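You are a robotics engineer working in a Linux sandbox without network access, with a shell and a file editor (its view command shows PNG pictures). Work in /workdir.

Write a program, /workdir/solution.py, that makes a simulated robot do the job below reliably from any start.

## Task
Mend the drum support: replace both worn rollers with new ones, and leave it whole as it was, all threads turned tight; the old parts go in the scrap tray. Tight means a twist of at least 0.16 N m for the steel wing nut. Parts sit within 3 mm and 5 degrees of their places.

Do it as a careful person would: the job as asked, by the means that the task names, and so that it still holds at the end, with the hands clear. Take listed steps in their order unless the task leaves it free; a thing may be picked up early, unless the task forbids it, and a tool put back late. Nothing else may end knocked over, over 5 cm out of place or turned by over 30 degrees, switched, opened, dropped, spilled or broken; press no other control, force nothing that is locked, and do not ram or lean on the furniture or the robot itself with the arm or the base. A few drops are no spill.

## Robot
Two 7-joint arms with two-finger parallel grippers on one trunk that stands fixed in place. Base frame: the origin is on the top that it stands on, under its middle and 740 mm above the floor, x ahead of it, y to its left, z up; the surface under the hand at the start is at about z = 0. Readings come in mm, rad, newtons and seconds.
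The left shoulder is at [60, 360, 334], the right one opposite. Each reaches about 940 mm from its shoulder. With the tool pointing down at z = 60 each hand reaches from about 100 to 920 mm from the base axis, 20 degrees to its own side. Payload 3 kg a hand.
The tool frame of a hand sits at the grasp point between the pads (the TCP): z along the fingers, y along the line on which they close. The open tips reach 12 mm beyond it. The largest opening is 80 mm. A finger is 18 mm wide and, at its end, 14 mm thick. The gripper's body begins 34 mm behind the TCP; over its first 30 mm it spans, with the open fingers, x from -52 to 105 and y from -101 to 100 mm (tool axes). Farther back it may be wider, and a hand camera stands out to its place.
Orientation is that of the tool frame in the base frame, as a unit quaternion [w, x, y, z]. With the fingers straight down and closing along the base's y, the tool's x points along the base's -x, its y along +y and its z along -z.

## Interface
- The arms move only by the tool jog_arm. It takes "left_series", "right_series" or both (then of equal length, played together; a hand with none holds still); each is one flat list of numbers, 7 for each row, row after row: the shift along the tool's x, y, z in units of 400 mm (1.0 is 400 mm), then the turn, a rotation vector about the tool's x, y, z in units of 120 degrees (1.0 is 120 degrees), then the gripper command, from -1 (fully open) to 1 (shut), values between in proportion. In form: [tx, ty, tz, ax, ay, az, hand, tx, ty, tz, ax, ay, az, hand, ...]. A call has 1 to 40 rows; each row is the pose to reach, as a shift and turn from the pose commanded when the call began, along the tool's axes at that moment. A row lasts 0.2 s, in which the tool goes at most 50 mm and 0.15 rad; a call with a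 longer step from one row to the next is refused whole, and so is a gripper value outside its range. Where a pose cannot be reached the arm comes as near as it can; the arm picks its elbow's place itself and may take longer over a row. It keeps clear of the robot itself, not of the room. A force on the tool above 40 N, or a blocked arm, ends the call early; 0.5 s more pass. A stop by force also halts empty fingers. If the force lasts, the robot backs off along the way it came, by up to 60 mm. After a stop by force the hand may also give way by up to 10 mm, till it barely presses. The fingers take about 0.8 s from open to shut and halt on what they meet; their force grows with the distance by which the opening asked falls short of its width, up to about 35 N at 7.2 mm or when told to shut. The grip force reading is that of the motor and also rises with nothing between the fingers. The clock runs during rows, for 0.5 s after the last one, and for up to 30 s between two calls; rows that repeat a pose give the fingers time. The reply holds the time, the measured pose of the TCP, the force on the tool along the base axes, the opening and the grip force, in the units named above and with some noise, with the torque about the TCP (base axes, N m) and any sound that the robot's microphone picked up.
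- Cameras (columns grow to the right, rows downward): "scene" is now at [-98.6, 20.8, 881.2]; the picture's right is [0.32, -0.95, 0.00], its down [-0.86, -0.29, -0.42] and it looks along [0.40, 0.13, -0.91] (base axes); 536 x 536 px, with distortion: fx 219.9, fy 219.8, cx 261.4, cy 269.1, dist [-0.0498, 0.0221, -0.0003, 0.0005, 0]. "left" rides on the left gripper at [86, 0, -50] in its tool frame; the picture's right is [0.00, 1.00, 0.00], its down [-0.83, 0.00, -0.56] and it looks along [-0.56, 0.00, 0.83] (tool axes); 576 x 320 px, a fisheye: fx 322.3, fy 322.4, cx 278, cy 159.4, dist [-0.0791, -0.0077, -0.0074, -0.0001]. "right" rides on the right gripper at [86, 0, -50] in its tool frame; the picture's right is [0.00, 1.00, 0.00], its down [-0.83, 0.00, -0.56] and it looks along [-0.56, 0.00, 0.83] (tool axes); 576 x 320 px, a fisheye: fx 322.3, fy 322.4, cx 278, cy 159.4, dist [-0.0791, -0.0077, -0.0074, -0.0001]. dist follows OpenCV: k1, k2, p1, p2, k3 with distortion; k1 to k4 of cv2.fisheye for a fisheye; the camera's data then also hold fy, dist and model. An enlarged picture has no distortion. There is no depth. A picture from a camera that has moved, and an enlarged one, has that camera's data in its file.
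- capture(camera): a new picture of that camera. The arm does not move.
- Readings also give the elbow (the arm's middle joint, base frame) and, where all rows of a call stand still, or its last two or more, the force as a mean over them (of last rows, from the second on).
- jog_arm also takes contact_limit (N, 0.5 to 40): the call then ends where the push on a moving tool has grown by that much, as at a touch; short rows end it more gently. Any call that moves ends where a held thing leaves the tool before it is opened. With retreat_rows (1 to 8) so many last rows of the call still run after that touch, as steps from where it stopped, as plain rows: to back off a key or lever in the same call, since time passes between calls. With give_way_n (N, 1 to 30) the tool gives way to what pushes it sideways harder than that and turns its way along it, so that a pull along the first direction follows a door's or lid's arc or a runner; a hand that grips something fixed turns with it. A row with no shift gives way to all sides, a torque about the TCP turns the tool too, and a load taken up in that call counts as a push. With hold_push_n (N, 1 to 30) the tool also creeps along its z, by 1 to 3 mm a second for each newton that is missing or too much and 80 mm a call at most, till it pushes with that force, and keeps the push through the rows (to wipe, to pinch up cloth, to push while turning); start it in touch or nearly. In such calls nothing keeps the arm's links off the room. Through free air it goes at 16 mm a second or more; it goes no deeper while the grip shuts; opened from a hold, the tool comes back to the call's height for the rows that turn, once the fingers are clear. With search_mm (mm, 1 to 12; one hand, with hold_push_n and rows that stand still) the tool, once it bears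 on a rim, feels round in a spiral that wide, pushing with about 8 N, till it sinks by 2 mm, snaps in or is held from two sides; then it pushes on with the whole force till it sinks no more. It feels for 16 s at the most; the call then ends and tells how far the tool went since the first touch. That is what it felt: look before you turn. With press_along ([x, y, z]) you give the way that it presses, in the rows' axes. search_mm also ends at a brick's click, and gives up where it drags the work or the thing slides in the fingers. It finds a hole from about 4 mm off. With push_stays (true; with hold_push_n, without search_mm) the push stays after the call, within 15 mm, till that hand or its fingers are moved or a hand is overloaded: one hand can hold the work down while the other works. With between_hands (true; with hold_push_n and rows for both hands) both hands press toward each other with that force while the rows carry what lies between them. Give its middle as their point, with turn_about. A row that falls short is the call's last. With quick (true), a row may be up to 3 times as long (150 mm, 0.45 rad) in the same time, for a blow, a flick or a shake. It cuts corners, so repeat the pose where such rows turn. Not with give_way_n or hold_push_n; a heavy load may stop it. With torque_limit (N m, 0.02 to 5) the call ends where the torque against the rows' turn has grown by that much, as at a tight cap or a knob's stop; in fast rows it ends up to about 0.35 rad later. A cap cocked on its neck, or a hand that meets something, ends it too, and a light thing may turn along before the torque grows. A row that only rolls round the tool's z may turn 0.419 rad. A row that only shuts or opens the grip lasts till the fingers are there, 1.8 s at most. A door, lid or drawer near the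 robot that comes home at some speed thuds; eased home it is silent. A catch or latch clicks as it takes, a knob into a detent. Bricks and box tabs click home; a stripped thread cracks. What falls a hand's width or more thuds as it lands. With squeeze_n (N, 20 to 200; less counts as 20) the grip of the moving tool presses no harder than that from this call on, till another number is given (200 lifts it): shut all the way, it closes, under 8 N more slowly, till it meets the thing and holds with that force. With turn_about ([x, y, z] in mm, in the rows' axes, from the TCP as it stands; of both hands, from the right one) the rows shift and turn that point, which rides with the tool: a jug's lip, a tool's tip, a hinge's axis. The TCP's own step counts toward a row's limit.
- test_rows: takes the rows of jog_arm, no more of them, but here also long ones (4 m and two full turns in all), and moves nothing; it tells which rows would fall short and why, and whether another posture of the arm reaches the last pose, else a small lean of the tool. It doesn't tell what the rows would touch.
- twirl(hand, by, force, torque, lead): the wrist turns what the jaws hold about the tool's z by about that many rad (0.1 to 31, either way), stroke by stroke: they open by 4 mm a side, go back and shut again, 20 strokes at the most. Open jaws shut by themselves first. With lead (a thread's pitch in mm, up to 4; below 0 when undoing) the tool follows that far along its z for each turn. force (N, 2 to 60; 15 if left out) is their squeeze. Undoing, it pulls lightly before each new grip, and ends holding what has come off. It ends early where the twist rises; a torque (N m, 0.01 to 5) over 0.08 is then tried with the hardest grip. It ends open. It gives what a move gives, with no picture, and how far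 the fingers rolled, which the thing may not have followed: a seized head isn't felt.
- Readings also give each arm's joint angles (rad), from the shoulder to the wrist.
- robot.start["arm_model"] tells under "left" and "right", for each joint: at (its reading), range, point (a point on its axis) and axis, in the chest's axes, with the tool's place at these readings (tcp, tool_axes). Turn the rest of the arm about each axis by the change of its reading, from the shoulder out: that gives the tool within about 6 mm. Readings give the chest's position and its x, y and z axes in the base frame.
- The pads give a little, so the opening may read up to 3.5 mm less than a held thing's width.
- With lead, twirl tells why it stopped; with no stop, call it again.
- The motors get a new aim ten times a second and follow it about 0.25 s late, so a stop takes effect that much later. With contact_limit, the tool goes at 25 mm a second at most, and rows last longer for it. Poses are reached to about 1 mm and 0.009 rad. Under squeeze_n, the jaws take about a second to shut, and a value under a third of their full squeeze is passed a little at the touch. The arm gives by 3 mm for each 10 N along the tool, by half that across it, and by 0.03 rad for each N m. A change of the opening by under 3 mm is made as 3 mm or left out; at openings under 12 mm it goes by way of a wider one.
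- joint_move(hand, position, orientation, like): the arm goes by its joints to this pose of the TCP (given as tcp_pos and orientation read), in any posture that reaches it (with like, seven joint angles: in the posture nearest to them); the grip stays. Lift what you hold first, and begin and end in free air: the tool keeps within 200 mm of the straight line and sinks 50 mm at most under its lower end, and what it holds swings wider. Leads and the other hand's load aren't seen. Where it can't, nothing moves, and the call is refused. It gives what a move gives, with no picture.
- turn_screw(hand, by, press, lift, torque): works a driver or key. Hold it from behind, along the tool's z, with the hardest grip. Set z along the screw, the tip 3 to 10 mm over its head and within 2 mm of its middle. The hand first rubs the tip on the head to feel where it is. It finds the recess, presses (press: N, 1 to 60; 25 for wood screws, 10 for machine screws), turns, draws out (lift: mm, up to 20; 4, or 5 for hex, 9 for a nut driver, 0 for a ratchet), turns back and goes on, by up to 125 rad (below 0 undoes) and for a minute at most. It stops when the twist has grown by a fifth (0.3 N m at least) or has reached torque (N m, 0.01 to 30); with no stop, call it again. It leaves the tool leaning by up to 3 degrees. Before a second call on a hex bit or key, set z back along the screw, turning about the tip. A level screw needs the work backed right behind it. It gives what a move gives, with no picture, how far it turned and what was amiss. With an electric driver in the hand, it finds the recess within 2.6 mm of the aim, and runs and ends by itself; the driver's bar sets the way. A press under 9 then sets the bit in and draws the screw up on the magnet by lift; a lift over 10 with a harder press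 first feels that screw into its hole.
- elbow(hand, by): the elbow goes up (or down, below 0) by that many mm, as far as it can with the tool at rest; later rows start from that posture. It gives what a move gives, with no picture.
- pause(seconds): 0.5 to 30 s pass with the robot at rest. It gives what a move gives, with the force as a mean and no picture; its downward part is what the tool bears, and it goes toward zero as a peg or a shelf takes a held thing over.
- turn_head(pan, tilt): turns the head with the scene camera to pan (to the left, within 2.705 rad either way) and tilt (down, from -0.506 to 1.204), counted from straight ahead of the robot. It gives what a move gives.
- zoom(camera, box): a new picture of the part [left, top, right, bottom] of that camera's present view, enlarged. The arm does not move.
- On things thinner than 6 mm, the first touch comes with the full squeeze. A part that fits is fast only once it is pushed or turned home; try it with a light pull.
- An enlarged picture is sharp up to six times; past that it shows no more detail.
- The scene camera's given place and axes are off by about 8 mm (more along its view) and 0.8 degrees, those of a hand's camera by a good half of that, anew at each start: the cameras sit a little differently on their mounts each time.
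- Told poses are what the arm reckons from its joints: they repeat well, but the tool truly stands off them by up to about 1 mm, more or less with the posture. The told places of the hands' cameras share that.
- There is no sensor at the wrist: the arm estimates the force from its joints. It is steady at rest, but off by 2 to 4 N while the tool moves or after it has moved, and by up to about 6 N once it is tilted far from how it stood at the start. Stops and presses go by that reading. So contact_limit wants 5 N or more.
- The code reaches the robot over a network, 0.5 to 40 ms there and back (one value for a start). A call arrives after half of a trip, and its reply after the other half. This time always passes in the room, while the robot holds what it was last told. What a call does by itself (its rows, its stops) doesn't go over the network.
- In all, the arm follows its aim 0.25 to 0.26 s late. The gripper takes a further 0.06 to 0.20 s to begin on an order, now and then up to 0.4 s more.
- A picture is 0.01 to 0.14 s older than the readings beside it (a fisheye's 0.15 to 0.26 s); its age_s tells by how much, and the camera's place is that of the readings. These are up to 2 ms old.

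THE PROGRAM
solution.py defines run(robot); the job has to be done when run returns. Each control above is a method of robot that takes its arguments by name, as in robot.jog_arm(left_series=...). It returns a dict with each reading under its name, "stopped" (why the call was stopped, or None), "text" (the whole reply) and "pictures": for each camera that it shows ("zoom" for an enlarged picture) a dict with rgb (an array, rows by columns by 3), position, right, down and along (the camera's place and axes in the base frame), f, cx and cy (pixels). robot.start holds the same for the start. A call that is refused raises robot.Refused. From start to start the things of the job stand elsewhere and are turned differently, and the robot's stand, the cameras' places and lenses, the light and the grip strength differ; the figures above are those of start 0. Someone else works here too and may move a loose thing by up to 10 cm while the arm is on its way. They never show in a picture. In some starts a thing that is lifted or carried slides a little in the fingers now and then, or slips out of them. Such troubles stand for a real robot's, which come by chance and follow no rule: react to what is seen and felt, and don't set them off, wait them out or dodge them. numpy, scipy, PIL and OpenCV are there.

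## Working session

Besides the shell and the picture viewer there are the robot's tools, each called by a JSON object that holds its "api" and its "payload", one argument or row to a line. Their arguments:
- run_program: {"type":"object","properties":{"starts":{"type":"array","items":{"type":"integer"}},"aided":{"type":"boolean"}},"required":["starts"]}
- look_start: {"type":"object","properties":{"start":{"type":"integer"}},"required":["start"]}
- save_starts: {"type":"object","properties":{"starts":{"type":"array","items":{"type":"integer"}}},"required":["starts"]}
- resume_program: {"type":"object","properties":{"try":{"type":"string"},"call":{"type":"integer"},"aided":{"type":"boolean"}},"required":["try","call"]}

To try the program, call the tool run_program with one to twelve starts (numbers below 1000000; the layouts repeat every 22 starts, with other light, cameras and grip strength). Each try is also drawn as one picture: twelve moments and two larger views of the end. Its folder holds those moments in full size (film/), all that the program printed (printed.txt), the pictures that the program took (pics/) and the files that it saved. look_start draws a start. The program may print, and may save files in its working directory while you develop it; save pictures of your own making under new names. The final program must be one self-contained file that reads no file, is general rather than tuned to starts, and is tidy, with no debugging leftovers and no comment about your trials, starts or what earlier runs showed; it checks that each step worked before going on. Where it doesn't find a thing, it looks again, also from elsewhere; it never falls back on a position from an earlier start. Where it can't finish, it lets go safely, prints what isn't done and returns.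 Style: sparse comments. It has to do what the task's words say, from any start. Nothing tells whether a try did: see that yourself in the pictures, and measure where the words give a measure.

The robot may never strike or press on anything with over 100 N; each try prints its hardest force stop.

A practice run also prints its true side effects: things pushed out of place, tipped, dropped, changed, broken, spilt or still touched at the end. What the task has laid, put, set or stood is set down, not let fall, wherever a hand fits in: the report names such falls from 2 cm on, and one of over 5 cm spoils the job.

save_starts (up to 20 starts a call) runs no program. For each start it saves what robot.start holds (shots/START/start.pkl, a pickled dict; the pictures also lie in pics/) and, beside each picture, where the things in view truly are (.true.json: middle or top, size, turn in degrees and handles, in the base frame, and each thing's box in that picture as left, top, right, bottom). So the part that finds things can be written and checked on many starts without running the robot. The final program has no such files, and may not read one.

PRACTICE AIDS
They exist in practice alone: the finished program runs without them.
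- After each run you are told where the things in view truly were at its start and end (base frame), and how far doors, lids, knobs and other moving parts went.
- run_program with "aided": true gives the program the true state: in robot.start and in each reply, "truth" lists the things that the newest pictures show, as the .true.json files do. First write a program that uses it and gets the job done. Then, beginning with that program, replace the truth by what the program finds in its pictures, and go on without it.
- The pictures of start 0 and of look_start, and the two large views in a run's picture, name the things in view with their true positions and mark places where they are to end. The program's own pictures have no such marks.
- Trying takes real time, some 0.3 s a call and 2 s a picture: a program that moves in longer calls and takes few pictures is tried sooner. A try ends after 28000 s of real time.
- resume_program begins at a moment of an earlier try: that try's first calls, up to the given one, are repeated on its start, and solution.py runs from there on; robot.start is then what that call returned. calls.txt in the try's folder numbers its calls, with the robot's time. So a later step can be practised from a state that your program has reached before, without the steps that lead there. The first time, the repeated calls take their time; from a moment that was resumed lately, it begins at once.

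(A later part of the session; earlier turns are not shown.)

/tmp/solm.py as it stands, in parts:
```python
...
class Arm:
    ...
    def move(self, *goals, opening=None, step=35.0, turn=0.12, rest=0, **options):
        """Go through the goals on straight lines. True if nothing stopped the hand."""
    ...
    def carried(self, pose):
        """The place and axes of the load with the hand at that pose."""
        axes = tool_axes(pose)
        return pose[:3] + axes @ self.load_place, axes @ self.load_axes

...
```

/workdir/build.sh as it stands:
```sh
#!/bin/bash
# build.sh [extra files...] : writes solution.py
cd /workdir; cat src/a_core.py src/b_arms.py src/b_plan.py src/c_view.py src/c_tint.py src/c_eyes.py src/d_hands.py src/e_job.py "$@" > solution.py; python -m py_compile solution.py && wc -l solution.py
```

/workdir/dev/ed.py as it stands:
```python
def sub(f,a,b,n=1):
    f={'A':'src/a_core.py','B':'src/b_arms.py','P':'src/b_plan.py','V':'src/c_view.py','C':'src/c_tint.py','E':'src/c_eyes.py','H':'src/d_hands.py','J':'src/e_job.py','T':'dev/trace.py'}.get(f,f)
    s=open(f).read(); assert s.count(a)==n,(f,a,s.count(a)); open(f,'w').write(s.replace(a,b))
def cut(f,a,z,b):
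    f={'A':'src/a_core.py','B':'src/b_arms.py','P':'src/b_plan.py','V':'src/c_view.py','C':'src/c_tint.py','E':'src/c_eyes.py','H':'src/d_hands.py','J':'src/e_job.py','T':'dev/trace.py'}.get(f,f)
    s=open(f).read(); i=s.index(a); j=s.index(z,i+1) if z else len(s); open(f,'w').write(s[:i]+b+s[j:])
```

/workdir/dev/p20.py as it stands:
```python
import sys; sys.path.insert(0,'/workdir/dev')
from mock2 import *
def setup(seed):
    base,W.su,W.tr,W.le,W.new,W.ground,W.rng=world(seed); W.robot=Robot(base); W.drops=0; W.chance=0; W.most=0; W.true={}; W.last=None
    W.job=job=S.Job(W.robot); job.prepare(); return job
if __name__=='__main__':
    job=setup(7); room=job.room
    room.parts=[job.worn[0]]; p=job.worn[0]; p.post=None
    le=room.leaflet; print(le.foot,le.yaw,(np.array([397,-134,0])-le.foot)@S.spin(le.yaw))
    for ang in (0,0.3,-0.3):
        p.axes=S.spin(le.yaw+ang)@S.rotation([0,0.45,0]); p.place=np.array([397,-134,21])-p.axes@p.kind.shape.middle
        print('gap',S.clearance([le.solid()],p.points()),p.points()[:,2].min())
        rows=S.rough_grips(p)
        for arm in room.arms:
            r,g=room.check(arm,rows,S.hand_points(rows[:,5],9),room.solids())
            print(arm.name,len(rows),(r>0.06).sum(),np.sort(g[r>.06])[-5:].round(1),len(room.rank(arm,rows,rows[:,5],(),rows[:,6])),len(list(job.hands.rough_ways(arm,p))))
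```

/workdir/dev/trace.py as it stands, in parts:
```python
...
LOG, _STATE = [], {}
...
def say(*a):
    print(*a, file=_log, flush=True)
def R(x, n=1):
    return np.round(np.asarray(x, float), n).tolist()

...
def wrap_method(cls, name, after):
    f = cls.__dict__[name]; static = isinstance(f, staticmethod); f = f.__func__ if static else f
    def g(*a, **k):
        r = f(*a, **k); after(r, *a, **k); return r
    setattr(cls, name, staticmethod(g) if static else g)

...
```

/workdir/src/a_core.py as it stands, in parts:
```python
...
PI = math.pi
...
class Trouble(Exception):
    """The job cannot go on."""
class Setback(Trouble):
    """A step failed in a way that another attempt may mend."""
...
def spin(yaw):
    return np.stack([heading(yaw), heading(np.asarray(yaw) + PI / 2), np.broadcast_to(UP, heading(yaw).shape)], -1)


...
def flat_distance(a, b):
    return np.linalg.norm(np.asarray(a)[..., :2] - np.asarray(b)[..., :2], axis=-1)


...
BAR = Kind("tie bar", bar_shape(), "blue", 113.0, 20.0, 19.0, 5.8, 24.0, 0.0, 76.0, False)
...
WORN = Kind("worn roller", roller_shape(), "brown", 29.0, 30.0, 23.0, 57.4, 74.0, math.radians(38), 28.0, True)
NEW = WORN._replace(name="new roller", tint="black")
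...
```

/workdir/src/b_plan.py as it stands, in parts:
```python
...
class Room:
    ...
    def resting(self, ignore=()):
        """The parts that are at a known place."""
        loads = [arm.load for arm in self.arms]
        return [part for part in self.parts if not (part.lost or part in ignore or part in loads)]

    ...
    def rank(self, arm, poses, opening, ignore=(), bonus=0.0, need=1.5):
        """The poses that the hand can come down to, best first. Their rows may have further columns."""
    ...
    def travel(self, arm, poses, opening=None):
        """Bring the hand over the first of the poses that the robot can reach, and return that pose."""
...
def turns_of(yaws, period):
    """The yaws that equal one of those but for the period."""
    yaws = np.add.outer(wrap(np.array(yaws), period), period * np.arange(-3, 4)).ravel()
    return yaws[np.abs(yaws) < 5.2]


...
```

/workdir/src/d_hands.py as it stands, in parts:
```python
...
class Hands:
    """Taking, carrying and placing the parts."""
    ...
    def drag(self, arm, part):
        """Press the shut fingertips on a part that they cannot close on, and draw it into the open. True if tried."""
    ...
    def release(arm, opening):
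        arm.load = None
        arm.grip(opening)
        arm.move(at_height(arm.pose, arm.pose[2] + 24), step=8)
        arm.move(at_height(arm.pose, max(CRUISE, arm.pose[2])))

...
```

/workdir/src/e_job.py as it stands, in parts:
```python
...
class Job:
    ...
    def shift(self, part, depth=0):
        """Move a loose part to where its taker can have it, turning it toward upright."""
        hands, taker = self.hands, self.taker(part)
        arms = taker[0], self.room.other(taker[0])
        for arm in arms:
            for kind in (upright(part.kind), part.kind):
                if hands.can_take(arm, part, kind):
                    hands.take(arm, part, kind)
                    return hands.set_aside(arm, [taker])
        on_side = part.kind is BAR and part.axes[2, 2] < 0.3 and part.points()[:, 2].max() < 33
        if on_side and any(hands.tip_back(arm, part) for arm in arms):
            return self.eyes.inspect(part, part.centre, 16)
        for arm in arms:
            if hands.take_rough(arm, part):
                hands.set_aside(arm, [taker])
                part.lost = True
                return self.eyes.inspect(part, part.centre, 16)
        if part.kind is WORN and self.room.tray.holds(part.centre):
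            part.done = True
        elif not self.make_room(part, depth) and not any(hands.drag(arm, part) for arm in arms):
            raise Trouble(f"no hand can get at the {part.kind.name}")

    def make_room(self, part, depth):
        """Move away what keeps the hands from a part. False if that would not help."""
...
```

```bash
cd /workdir; PYTHONPATH=dev python - <<'EOF'
from ed import *
sub('J','''        elif not self.make_room(part, depth) and not any(hands.drag(arm, part) for arm in arms):
            raise Trouble(f"no hand can get at the {part.kind.name}")
''','''        elif not self.make_room(part, depth):
            if part.kind in (WORN, NEW) or not any(hands.drag(arm, part) for arm in arms):
                raise Trouble(f"no hand can get at the {part.kind.name}")
''')
sub('dev/p21.py','''            rel=''','''            if how=='NONE' and not kind.lean:
                pl=p.place.copy()
                try: how='drag' if any(H.drag(a,p) for a in room.arms) else how
                except S.OutOfReach: how='dragfail'
                p.lost=False; p.place=pl
            rel=''')
EOF
time python dev/p21.py 0 1 4 7 12 14 16 21
```

```text
('leaflet', 'sleeve') {'rough': 10}
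('leaflet', 'tie bar') {'rough': 1, 'drag': 1}
('leaflet', 'wing nut') {'rough': 15}
('leaflet', 'worn roller') {'plain': 4, 'rough': 6}
('support', 'sleeve') {'rough': 26, 'plain': 1, 'drag': 1}
('support', 'tie bar') {'rough': 8, 'NONE': 1, 'plain': 7, 'drag': 4}
('support', 'wing nut') {'rough': 31, 'drag': 1, 'plain': 1}
('support', 'worn roller') {'plain': 11, 'rough': 12}
('tray', 'sleeve') {'rough': 11, 'plain': 1}
('tray', 'tie bar') {'rough': 2}
('tray', 'wing nut') {'rough': 6}
('tray', 'worn roller') {'rough': 6, 'plain': 1}
('trunk', 'sleeve') {'NONE': 5, 'rough': 9}
('trunk', 'tie bar') {'rough': 4, 'plain': 2, 'drag': 2}
('trunk', 'wing nut') {'rough': 6, 'NONE': 4}
('trunk', 'worn roller') {'rough': 14, 'NONE': 9, 'plain': 1}
(0, 'wing nut', 127, 'trunk', 'NONE', [142.0, 375.0])
(0, 'sleeve', 0, 'trunk', 'NONE', [147.0, 313.0])
(0, 'sleeve', 0, 'trunk', 'NONE', [134.0, 428.0])
(0, 'worn roller', 90, 'trunk', 'NONE', [161.0, 401.0])
(0, 'tie bar', 0, 'support', 'NONE', [-79.0, 95.0])
(1, 'sleeve', 0, 'trunk', 'NONE', [148.0, 419.0])
(1, 'worn roller', 0, 'trunk', 'NONE', [161.0, 348.0])
(4, 'worn roller', 90, 'trunk', 'NONE', [155.0, 372.0])
(4, 'worn roller', 90, 'trunk', 'NONE', [149.0, 383.0])
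(7, 'sleeve', 0, 'trunk', 'NONE', [145.0, 295.0])
(7, 'worn roller', 0, 'trunk', 'NONE', [162.0, 363.0])
(12, 'wing nut', 127, 'trunk', 'NONE', [144.0, -417.0])
(12, 'sleeve', 0, 'trunk', 'NONE', [149.0, -371.0])
(12, 'worn roller', 0, 'trunk', 'NONE', [165.0, -263.0])
(14, 'worn roller', 90, 'trunk', 'NONE', [169.0, 350.0])
(16, 'worn roller', 90, 'trunk', 'NONE', [149.0, 379.0])
(16, 'worn roller', 0, 'trunk', 'NONE', [162.0, 415.0])
(21, 'wing nut', 0, 'trunk', 'NONE', [153.0, -424.0])
(21, 'wing nut', 127, 'trunk', 'NONE', [155.0, -389.0])
real	3m9.338s
user	5m8.146s
sys	0m47.548s
```

```bash
cd /workdir; cat > dev/corners.py <<'EOF'

# ================================================================ practice: leave parts right against obstacles
CORNER_MOST, CORNER_CHANCE = 5, 0.75
_set_aside, _cornered = Hands.set_aside, []
def _corner(self, arm, takers=()):
    room, part = self.room, arm.load
    rng = _STATE.setdefault('rng', np.random.default_rng(int(abs(SPY.start['left_tcp_pos'][0]) * 10) + 1))
    part.place, part.axes = arm.carried(arm.pose)
    if part in _cornered or len(_cornered) >= CORNER_MOST or not part.standing or rng.random() > CORNER_CHANCE:
        _cornered.append(part) if part not in _cornered and len(_cornered) > 99 else None
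        return _set_aside(self, arm, takers)
    kind = part.kind
    half = {'wing nut': 11, 'sleeve': 10.5, 'tie bar': 14}.get(kind.name, 29)
    for _ in range(60):
        what = rng.choice(['leaflet', 'leaflet', 'support', 'tray'] if kind is not BAR else ['support'])
        if what == 'leaflet':
            yaw = room.leaflet.yaw; place = room.leaflet.foot + spin(yaw) @ (rng.uniform(-200, 200), rng.uniform(-8, 6) - half * 0.6, 50)
        elif what == 'support':
            yaw = room.support.yaw; place = room.support.centre + spin(yaw) @ (rng.uniform(-90, 90), rng.choice([-38 - half - 2, 72 + half + 2]), 22)
        else:
            yaw = room.tray.yaw; place = room.tray.centre + spin(yaw) @ (rng.uniform(-60, 60), rng.choice([-1, 1]) * (58 + half + 1), 36)
        yaws = turns_of([yaw + arm.pose[3] - part.yaw], PI) if kind is BAR else np.arange(-5.0, 5.0, PI / 24)
        poses = np.array([[*(place - arm.carried(np.array([0, 0, 0, y, arm.pose[4]]))[0]), y, arm.pose[4]] for y in yaws])
        wide = min(80, arm.width + 8)
        poses = room.rank(arm, poses, wide)
        if not len(poses) or min([flat_distance(place, p.place) - p.kind.reach for p in room.resting() if p.post is None], default=99) < kind.reach + 30:
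            continue
        try:
            pose = room.travel(arm, poses[:3])
        except OutOfReach:
            continue
        arm.move(pose, step=10)
        _cornered.append(part)
        say('  CORNER', SPY.n, kind.name, what, R(place, 0))
        self.release(arm, wide)
        part.place, part.lost = place, True
        raise Setback('cornered')
    return _set_aside(self, arm, takers)
Hands.set_aside = _corner
wrap_method(Hands, 'drag', lambda r, s, arm, part: say('  DRAG', SPY.n, r, arm.name))
EOF
./build.sh dev/trace.py dev/corners.py
```

```text
2349 solution.py
```

{"api": "run_program", "payload": {
  "starts": [41,38,42,43,212,26],
  "aided": true
}}

```text
start 41: the program ran to its end; ended at 1476 s after 840 calls; force stops 0; side effects: none; picture: runs/049_start41/film.png
truly, at the start (base frame, mm): new roller middle [145.0, 79.0, 15.0], turned 96.0 degrees; spacer sleeve middle [407.0, 244.0, 67.0], turned -135.0 degrees; new roller middle [270.0, -87.0, 15.0], turned -70.0 degrees; spacer sleeve middle [279.0, 117.0, 67.0], turned -135.0 degrees; tie bar middle [343.0, 180.0, 86.0], turned -135.0 degrees; idler pulley middle [375.0, 148.0, 37.0], turned -135.0 degrees; steel wing nut middle [407.0, 244.0, 92.0], turned -135.0 degrees; steel wing nut middle [279.0, 117.0, 92.0], turned -135.0 degrees; pulley clip middle [375.0, 148.0, 52.0], turned -135.0 degrees; worn roller middle [407.0, 244.0, 43.0], turned -135.0 degrees; worn roller middle [279.0, 117.0, 43.0], turned -135.0 degrees; drum scrap top [598.0, 429.0, 4.0], turned -141.0 degrees; drum support leaflet middle [632.0, 41.0, 133.0], turned -119.0 degrees; scrap tray middle [598.0, 429.0, 18.0], turned -141.0 degrees
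truly, at the end (base frame, mm): new roller middle [280.0, 117.0, 43.0], turned 96.0 degrees; spacer sleeve middle [406.0, 244.0, 67.0], turned -128.0 degrees; new roller middle [407.0, 244.0, 43.0], turned -70.0 degrees; spacer sleeve middle [279.0, 117.0, 67.0], turned -160.0 degrees; tie bar middle [343.0, 180.0, 86.0], turned -135.0 degrees; idler pulley middle [375.0, 148.0, 37.0], turned -135.0 degrees; steel wing nut middle [407.0, 244.0, 92.0], turned 44.0 degrees; steel wing nut middle [279.0, 117.0, 92.0], turned 44.0 degrees; pulley clip middle [375.0, 148.0, 52.0], turned -135.0 degrees; worn roller middle [573.0, 405.0, 19.0], turned -68.0 degrees; worn roller middle [623.0, 446.0, 19.0], turned 25.0 degrees; drum scrap top [599.0, 428.0, 4.0], turned -142.0 degrees
117 Setback: cornered
206 Setback: cornered
262 Setback: cornered
299 Setback: cornered
350 Setback: cornered
838 The drum support is mended.

start 38: the program ran to its end; ended at 1856 s after 990 calls; force stops 0; side effects: none; picture: runs/049_start38/film.png
truly, at the start (base frame, mm): new roller middle [234.0, -21.0, 15.0], turned 103.0 degrees; spacer sleeve middle [407.0, 244.0, 67.0], turned -135.0 degrees; new roller middle [131.0, 102.0, 15.0], turned -25.0 degrees; spacer sleeve middle [279.0, 117.0, 67.0], turned -135.0 degrees; tie bar middle [343.0, 180.0, 86.0], turned -135.0 degrees; idler pulley middle [375.0, 148.0, 37.0], turned -135.0 degrees; steel wing nut middle [407.0, 244.0, 92.0], turned -135.0 degrees; steel wing nut middle [279.0, 117.0, 92.0], turned -135.0 degrees; pulley clip middle [375.0, 148.0, 52.0], turned -135.0 degrees; worn roller middle [407.0, 244.0, 43.0], turned -135.0 degrees; worn roller middle [279.0, 117.0, 43.0], turned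 -135.0 degrees; drum scrap top [483.0, 476.0, 4.0], turned -167.0 degrees; drum support leaflet middle [619.0, 40.0, 133.0], turned -129.0 degrees; scrap tray middle [483.0, 476.0, 18.0], turned -167.0 degrees
truly, at the end (base frame, mm): new roller middle [280.0, 117.0, 43.0], turned 102.0 degrees; new roller middle [407.0, 244.0, 43.0], turned -25.0 degrees; spacer sleeve middle [280.0, 117.0, 67.0], turned 93.0 degrees; tie bar middle [342.0, 180.0, 86.0], turned -135.0 degrees; idler pulley middle [375.0, 148.0, 37.0], turned -135.0 degrees; steel wing nut middle [407.0, 244.0, 92.0], turned 44.0 degrees; steel wing nut middle [181.0, -48.0, 11.0], turned 158.0 degrees; pulley clip middle [375.0, 148.0, 52.0], turned -135.0 degrees; worn roller middle [227.0, 12.0, 19.0], turned -132.0 degrees; worn roller middle [270.0, -37.0, 19.0], turned 54.0 degrees; drum scrap top [248.0, -17.0, 4.0], turned 137.0 degrees
116 Setback: cornered
228 Setback: cornered
279 Setback: cornered
327 Setback: cornered
365 Setback: cornered
442 Setback: the worn roller is not where it was
740 Setback: the hand met something on its way down to the wing nut
765 Setback: the hand met something on its way down to the wing nut
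846 Setback: the hand met something on its way down to the wing nut
877 Setback: the wing nut is not where it was
906 Setback: the wing nut is not where it was
934 Setback: the wing nut is not where it was
959 Setback: the wing nut is not where it was
985 Setback: the wing nut is not where it was
985 Stopped: too much has gone wrong.
985 Not done: find the wing nut; fit the wing nut; check the work

start 42: the program ran to its end; ended at 1339 s after 761 calls; force stops 0; side effects: none; picture: runs/049_start42/film.png
truly, at the start (base frame, mm): new roller middle [96.0, 69.0, 15.0], turned -12.0 degrees; spacer sleeve middle [407.0, 244.0, 67.0], turned -135.0 degrees; new roller middle [90.0, -61.0, 15.0], turned 106.0 degrees; spacer sleeve middle [279.0, 117.0, 67.0], turned -135.0 degrees; tie bar middle [343.0, 180.0, 86.0], turned -135.0 degrees; idler pulley middle [375.0, 148.0, 37.0], turned -135.0 degrees; steel wing nut middle [407.0, 244.0, 92.0], turned -135.0 degrees; steel wing nut middle [279.0, 117.0, 92.0], turned -135.0 degrees; pulley clip middle [375.0, 148.0, 52.0], turned -135.0 degrees; worn roller middle [407.0, 244.0, 43.0], turned -135.0 degrees; worn roller middle [279.0, 117.0, 43.0], turned -135.0 degrees; drum scrap top [439.0, 451.0, 4.0], turned -153.0 degrees; drum support leaflet middle [578.0, 65.0, 133.0], turned -133.0 degrees; scrap tray middle [439.0, 451.0, 18.0], turned -153.0 degrees
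truly, at the end (base frame, mm): new roller middle [280.0, 117.0, 43.0], turned -12.0 degrees; spacer sleeve middle [407.0, 244.0, 67.0], turned -93.0 degrees; new roller middle [407.0, 244.0, 43.0], turned 106.0 degrees; spacer sleeve middle [280.0, 117.0, 67.0], turned 15.0 degrees; tie bar middle [343.0, 180.0, 86.0], turned -135.0 degrees; idler pulley middle [375.0, 148.0, 37.0], turned -135.0 degrees; steel wing nut middle [407.0, 244.0, 92.0], turned 44.0 degrees; steel wing nut middle [279.0, 117.0, 92.0], turned -136.0 degrees; pulley clip middle [375.0, 148.0, 52.0], turned -135.0 degrees; worn roller middle [472.0, 467.0, 19.0], turned 79.0 degrees; worn roller middle [413.0, 438.0, 19.0], turned 123.0 degrees; drum scrap top [440.0, 451.0, 4.0], turned -153.0 degrees
116 Setback: cornered
303 Setback: cornered
337 Setback: cornered
402 Setback: cornered
758 The drum support is mended.

start 43: the program ran to its end; ended at 1414 s after 796 calls; force stops 0; side effects: none; picture: runs/049_start43/film.png
truly, at the start (base frame, mm): new roller middle [308.0, -332.0, 15.0], turned 139.0 degrees; spacer sleeve middle [322.0, -159.0, 67.0], turned -45.0 degrees; new roller middle [615.0, -396.0, 15.0], turned 85.0 degrees; spacer sleeve middle [449.0, -286.0, 67.0], turned -45.0 degrees; tie bar middle [385.0, -223.0, 86.0], turned -45.0 degrees; idler pulley middle [417.0, -191.0, 37.0], turned -45.0 degrees; steel wing nut middle [322.0, -159.0, 92.0], turned -45.0 degrees; steel wing nut middle [449.0, -286.0, 92.0], turned -45.0 degrees; pulley clip middle [417.0, -191.0, 52.0], turned -45.0 degrees; worn roller middle [322.0, -159.0, 43.0], turned -45.0 degrees; worn roller middle [449.0, -286.0, 43.0], turned -45.0 degrees;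 drum scrap top [200.0, -1.0, 4.0], turned -9.0 degrees; drum support leaflet middle [669.0, -113.0, 133.0], turned -55.0 degrees
truly, at the end (base frame, mm): new roller middle [322.0, -160.0, 43.0], turned 139.0 degrees; spacer sleeve middle [321.0, -159.0, 67.0], turned 10.0 degrees; new roller middle [449.0, -287.0, 43.0], turned 85.0 degrees; tie bar middle [386.0, -223.0, 86.0], turned -45.0 degrees; idler pulley middle [417.0, -191.0, 37.0], turned -45.0 degrees; steel wing nut middle [322.0, -159.0, 92.0], turned -46.0 degrees; steel wing nut middle [449.0, -286.0, 92.0], turned -24.0 degrees; pulley clip middle [417.0, -191.0, 52.0], turned -45.0 degrees; worn roller middle [235.0, -6.0, 19.0], turned -38.0 degrees; worn roller middle [170.0, 3.0, 19.0], turned -122.0 degrees; drum scrap top [200.0, -1.0, 4.0], turned -9.0 degrees
119 Setback: cornered
217 Setback: cornered
271 Setback: cornered
308 Setback: cornered
340 Setback: cornered
654 Setback: the jaws missed the wing nut
792 The drum support is mended.

start 212: the program ran to its end; ended at 1860 s after 1063 calls; force stops 1, the hardest at 40 N; side effects: none; picture: runs/049_start212/film.png
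truly, at the start (base frame, mm): new roller middle [173.0, 204.0, 15.0], turned -4.0 degrees; spacer sleeve middle [315.0, 360.0, 67.0], turned -90.0 degrees; new roller middle [405.0, -191.0, 15.0], turned 85.0 degrees; tie bar middle [315.0, 270.0, 86.0], turned -90.0 degrees; idler pulley middle [360.0, 270.0, 37.0], turned -90.0 degrees; steel wing nut middle [315.0, 360.0, 92.0], turned -90.0 degrees; steel wing nut middle [315.0, 180.0, 92.0], turned -90.0 degrees; pulley clip middle [360.0, 270.0, 52.0], turned -90.0 degrees; worn roller middle [315.0, 360.0, 43.0], turned -90.0 degrees; worn roller middle [315.0, 180.0, 43.0], turned -90.0 degrees; drum scrap top [437.0, 561.0, 4.0], turned -81.0 degrees; drum support leaflet middle [609.0, 195.0, 133.0], turned -97.0 degrees; scrap tray middle [437.0, 561.0, 18.0], turned -81.0 degrees
truly, at the end (base frame, mm): new roller middle [314.0, 180.0, 43.0], turned 116.0 degrees; spacer sleeve middle [315.0, 360.0, 67.0], turned -105.0 degrees; new roller middle [315.0, 360.0, 43.0], turned 108.0 degrees; tie bar middle [316.0, 270.0, 86.0], turned -90.0 degrees; idler pulley middle [360.0, 270.0, 37.0], turned -90.0 degrees; steel wing nut middle [315.0, 360.0, 92.0], turned 88.0 degrees; steel wing nut middle [315.0, 180.0, 92.0], turned -91.0 degrees; pulley clip middle [360.0, 270.0, 52.0], turned -90.0 degrees; worn roller middle [433.0, 594.0, 19.0], turned -76.0 degrees; worn roller middle [443.0, 530.0, 19.0], turned 123.0 degrees; drum scrap top [438.0, 561.0, 4.0], turned -81.0 degrees
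126 Setback: cornered
215 Setback: cornered
339 Setback: the jaws missed the wing nut
474 Setback: cornered
512 Setback: cornered
551 Setback: cornered
678 Setback: the new roller is not where it was
785 Setback: the hand met something on its way down to the sleeve
1061 The drum support is mended.

start 26: the program ran to its end; ended at 1022 s after 651 calls; force stops 0; side effects: none; picture: runs/049_start26/film.png
truly, at the start (base frame, mm): new roller middle [189.0, 201.0, 15.0], turned 37.0 degrees; spacer sleeve middle [442.0, 279.0, 67.0], turned -135.0 degrees; new roller middle [172.0, 4.0, 15.0], turned -77.0 degrees; spacer sleeve middle [315.0, 152.0, 67.0], turned -135.0 degrees; tie bar middle [378.0, 216.0, 86.0], turned -135.0 degrees; idler pulley middle [410.0, 184.0, 37.0], turned -135.0 degrees; steel wing nut middle [442.0, 279.0, 92.0], turned -135.0 degrees; steel wing nut middle [315.0, 152.0, 92.0], turned -135.0 degrees; pulley clip middle [410.0, 184.0, 52.0], turned -135.0 degrees; worn roller middle [442.0, 279.0, 43.0], turned -135.0 degrees; worn roller middle [315.0, 152.0, 43.0], turned -135.0 degrees; drum scrap top [498.0, 437.0, 4.0], turned -102.0 degrees; drum support leaflet middle [530.0, -35.0, 133.0], turned -139.0 degrees; scrap tray middle [498.0, 437.0, 18.0], turned -102.0 degrees
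truly, at the end (base frame, mm): new roller middle [315.0, 153.0, 43.0], turned -21.0 degrees; spacer sleeve middle [442.0, 279.0, 67.0], turned 81.0 degrees; new roller middle [442.0, 279.0, 43.0], turned -77.0 degrees; spacer sleeve middle [315.0, 152.0, 67.0], turned -122.0 degrees; tie bar middle [314.0, 277.0, 10.0], turned -135.0 degrees; idler pulley middle [410.0, 184.0, 37.0], turned -135.0 degrees; steel wing nut middle [615.0, 304.0, 11.0], turned 165.0 degrees; steel wing nut middle [525.0, 111.0, 11.0], turned -96.0 degrees; pulley clip middle [410.0, 184.0, 52.0], turned -135.0 degrees; worn roller middle [493.0, 401.0, 19.0], turned -126.0 degrees; worn roller middle [506.0, 464.0, 19.0], turned 102.0 degrees; drum scrap top [498.0, 437.0, 4.0], turned -102.0 degrees; scrap tray middle [498.0, 437.0, 18.0], turned -102.0 degrees; drum support leaflet middle [530.0, -36.0, 133.0], turned -139.0 degrees
189 Setback: cornered
223 Setback: cornered
259 Setback: cornered
297 Setback: cornered
329 Setback: cornered
450 Setback: the new roller is not where it was
521 Setback: the left arm was stopped on its way: stopped in row 7 (left hand): the arm was blocked (arm near the robot's body); the commanded pose is now the measured one
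631 Setback: the left arm fell short of a pose
634 Setback: the left arm fell short of a pose
637 Setback: the left arm fell short of a pose
640 Setback: the left arm fell short of a pose
643 Setback: the left arm fell short of a pose
646 Setback: the left arm fell short of a pose
649 Setback: the left arm fell short of a pose
649 Stopped: too much has gone wrong.
649 Not done: find the tie bar; fit the tie bar; fit the wing nut; fit the wing nut; check the work
650 While withdrawing: the left arm fell short of a pose
651 While withdrawing: the left arm fell short of a pose
```

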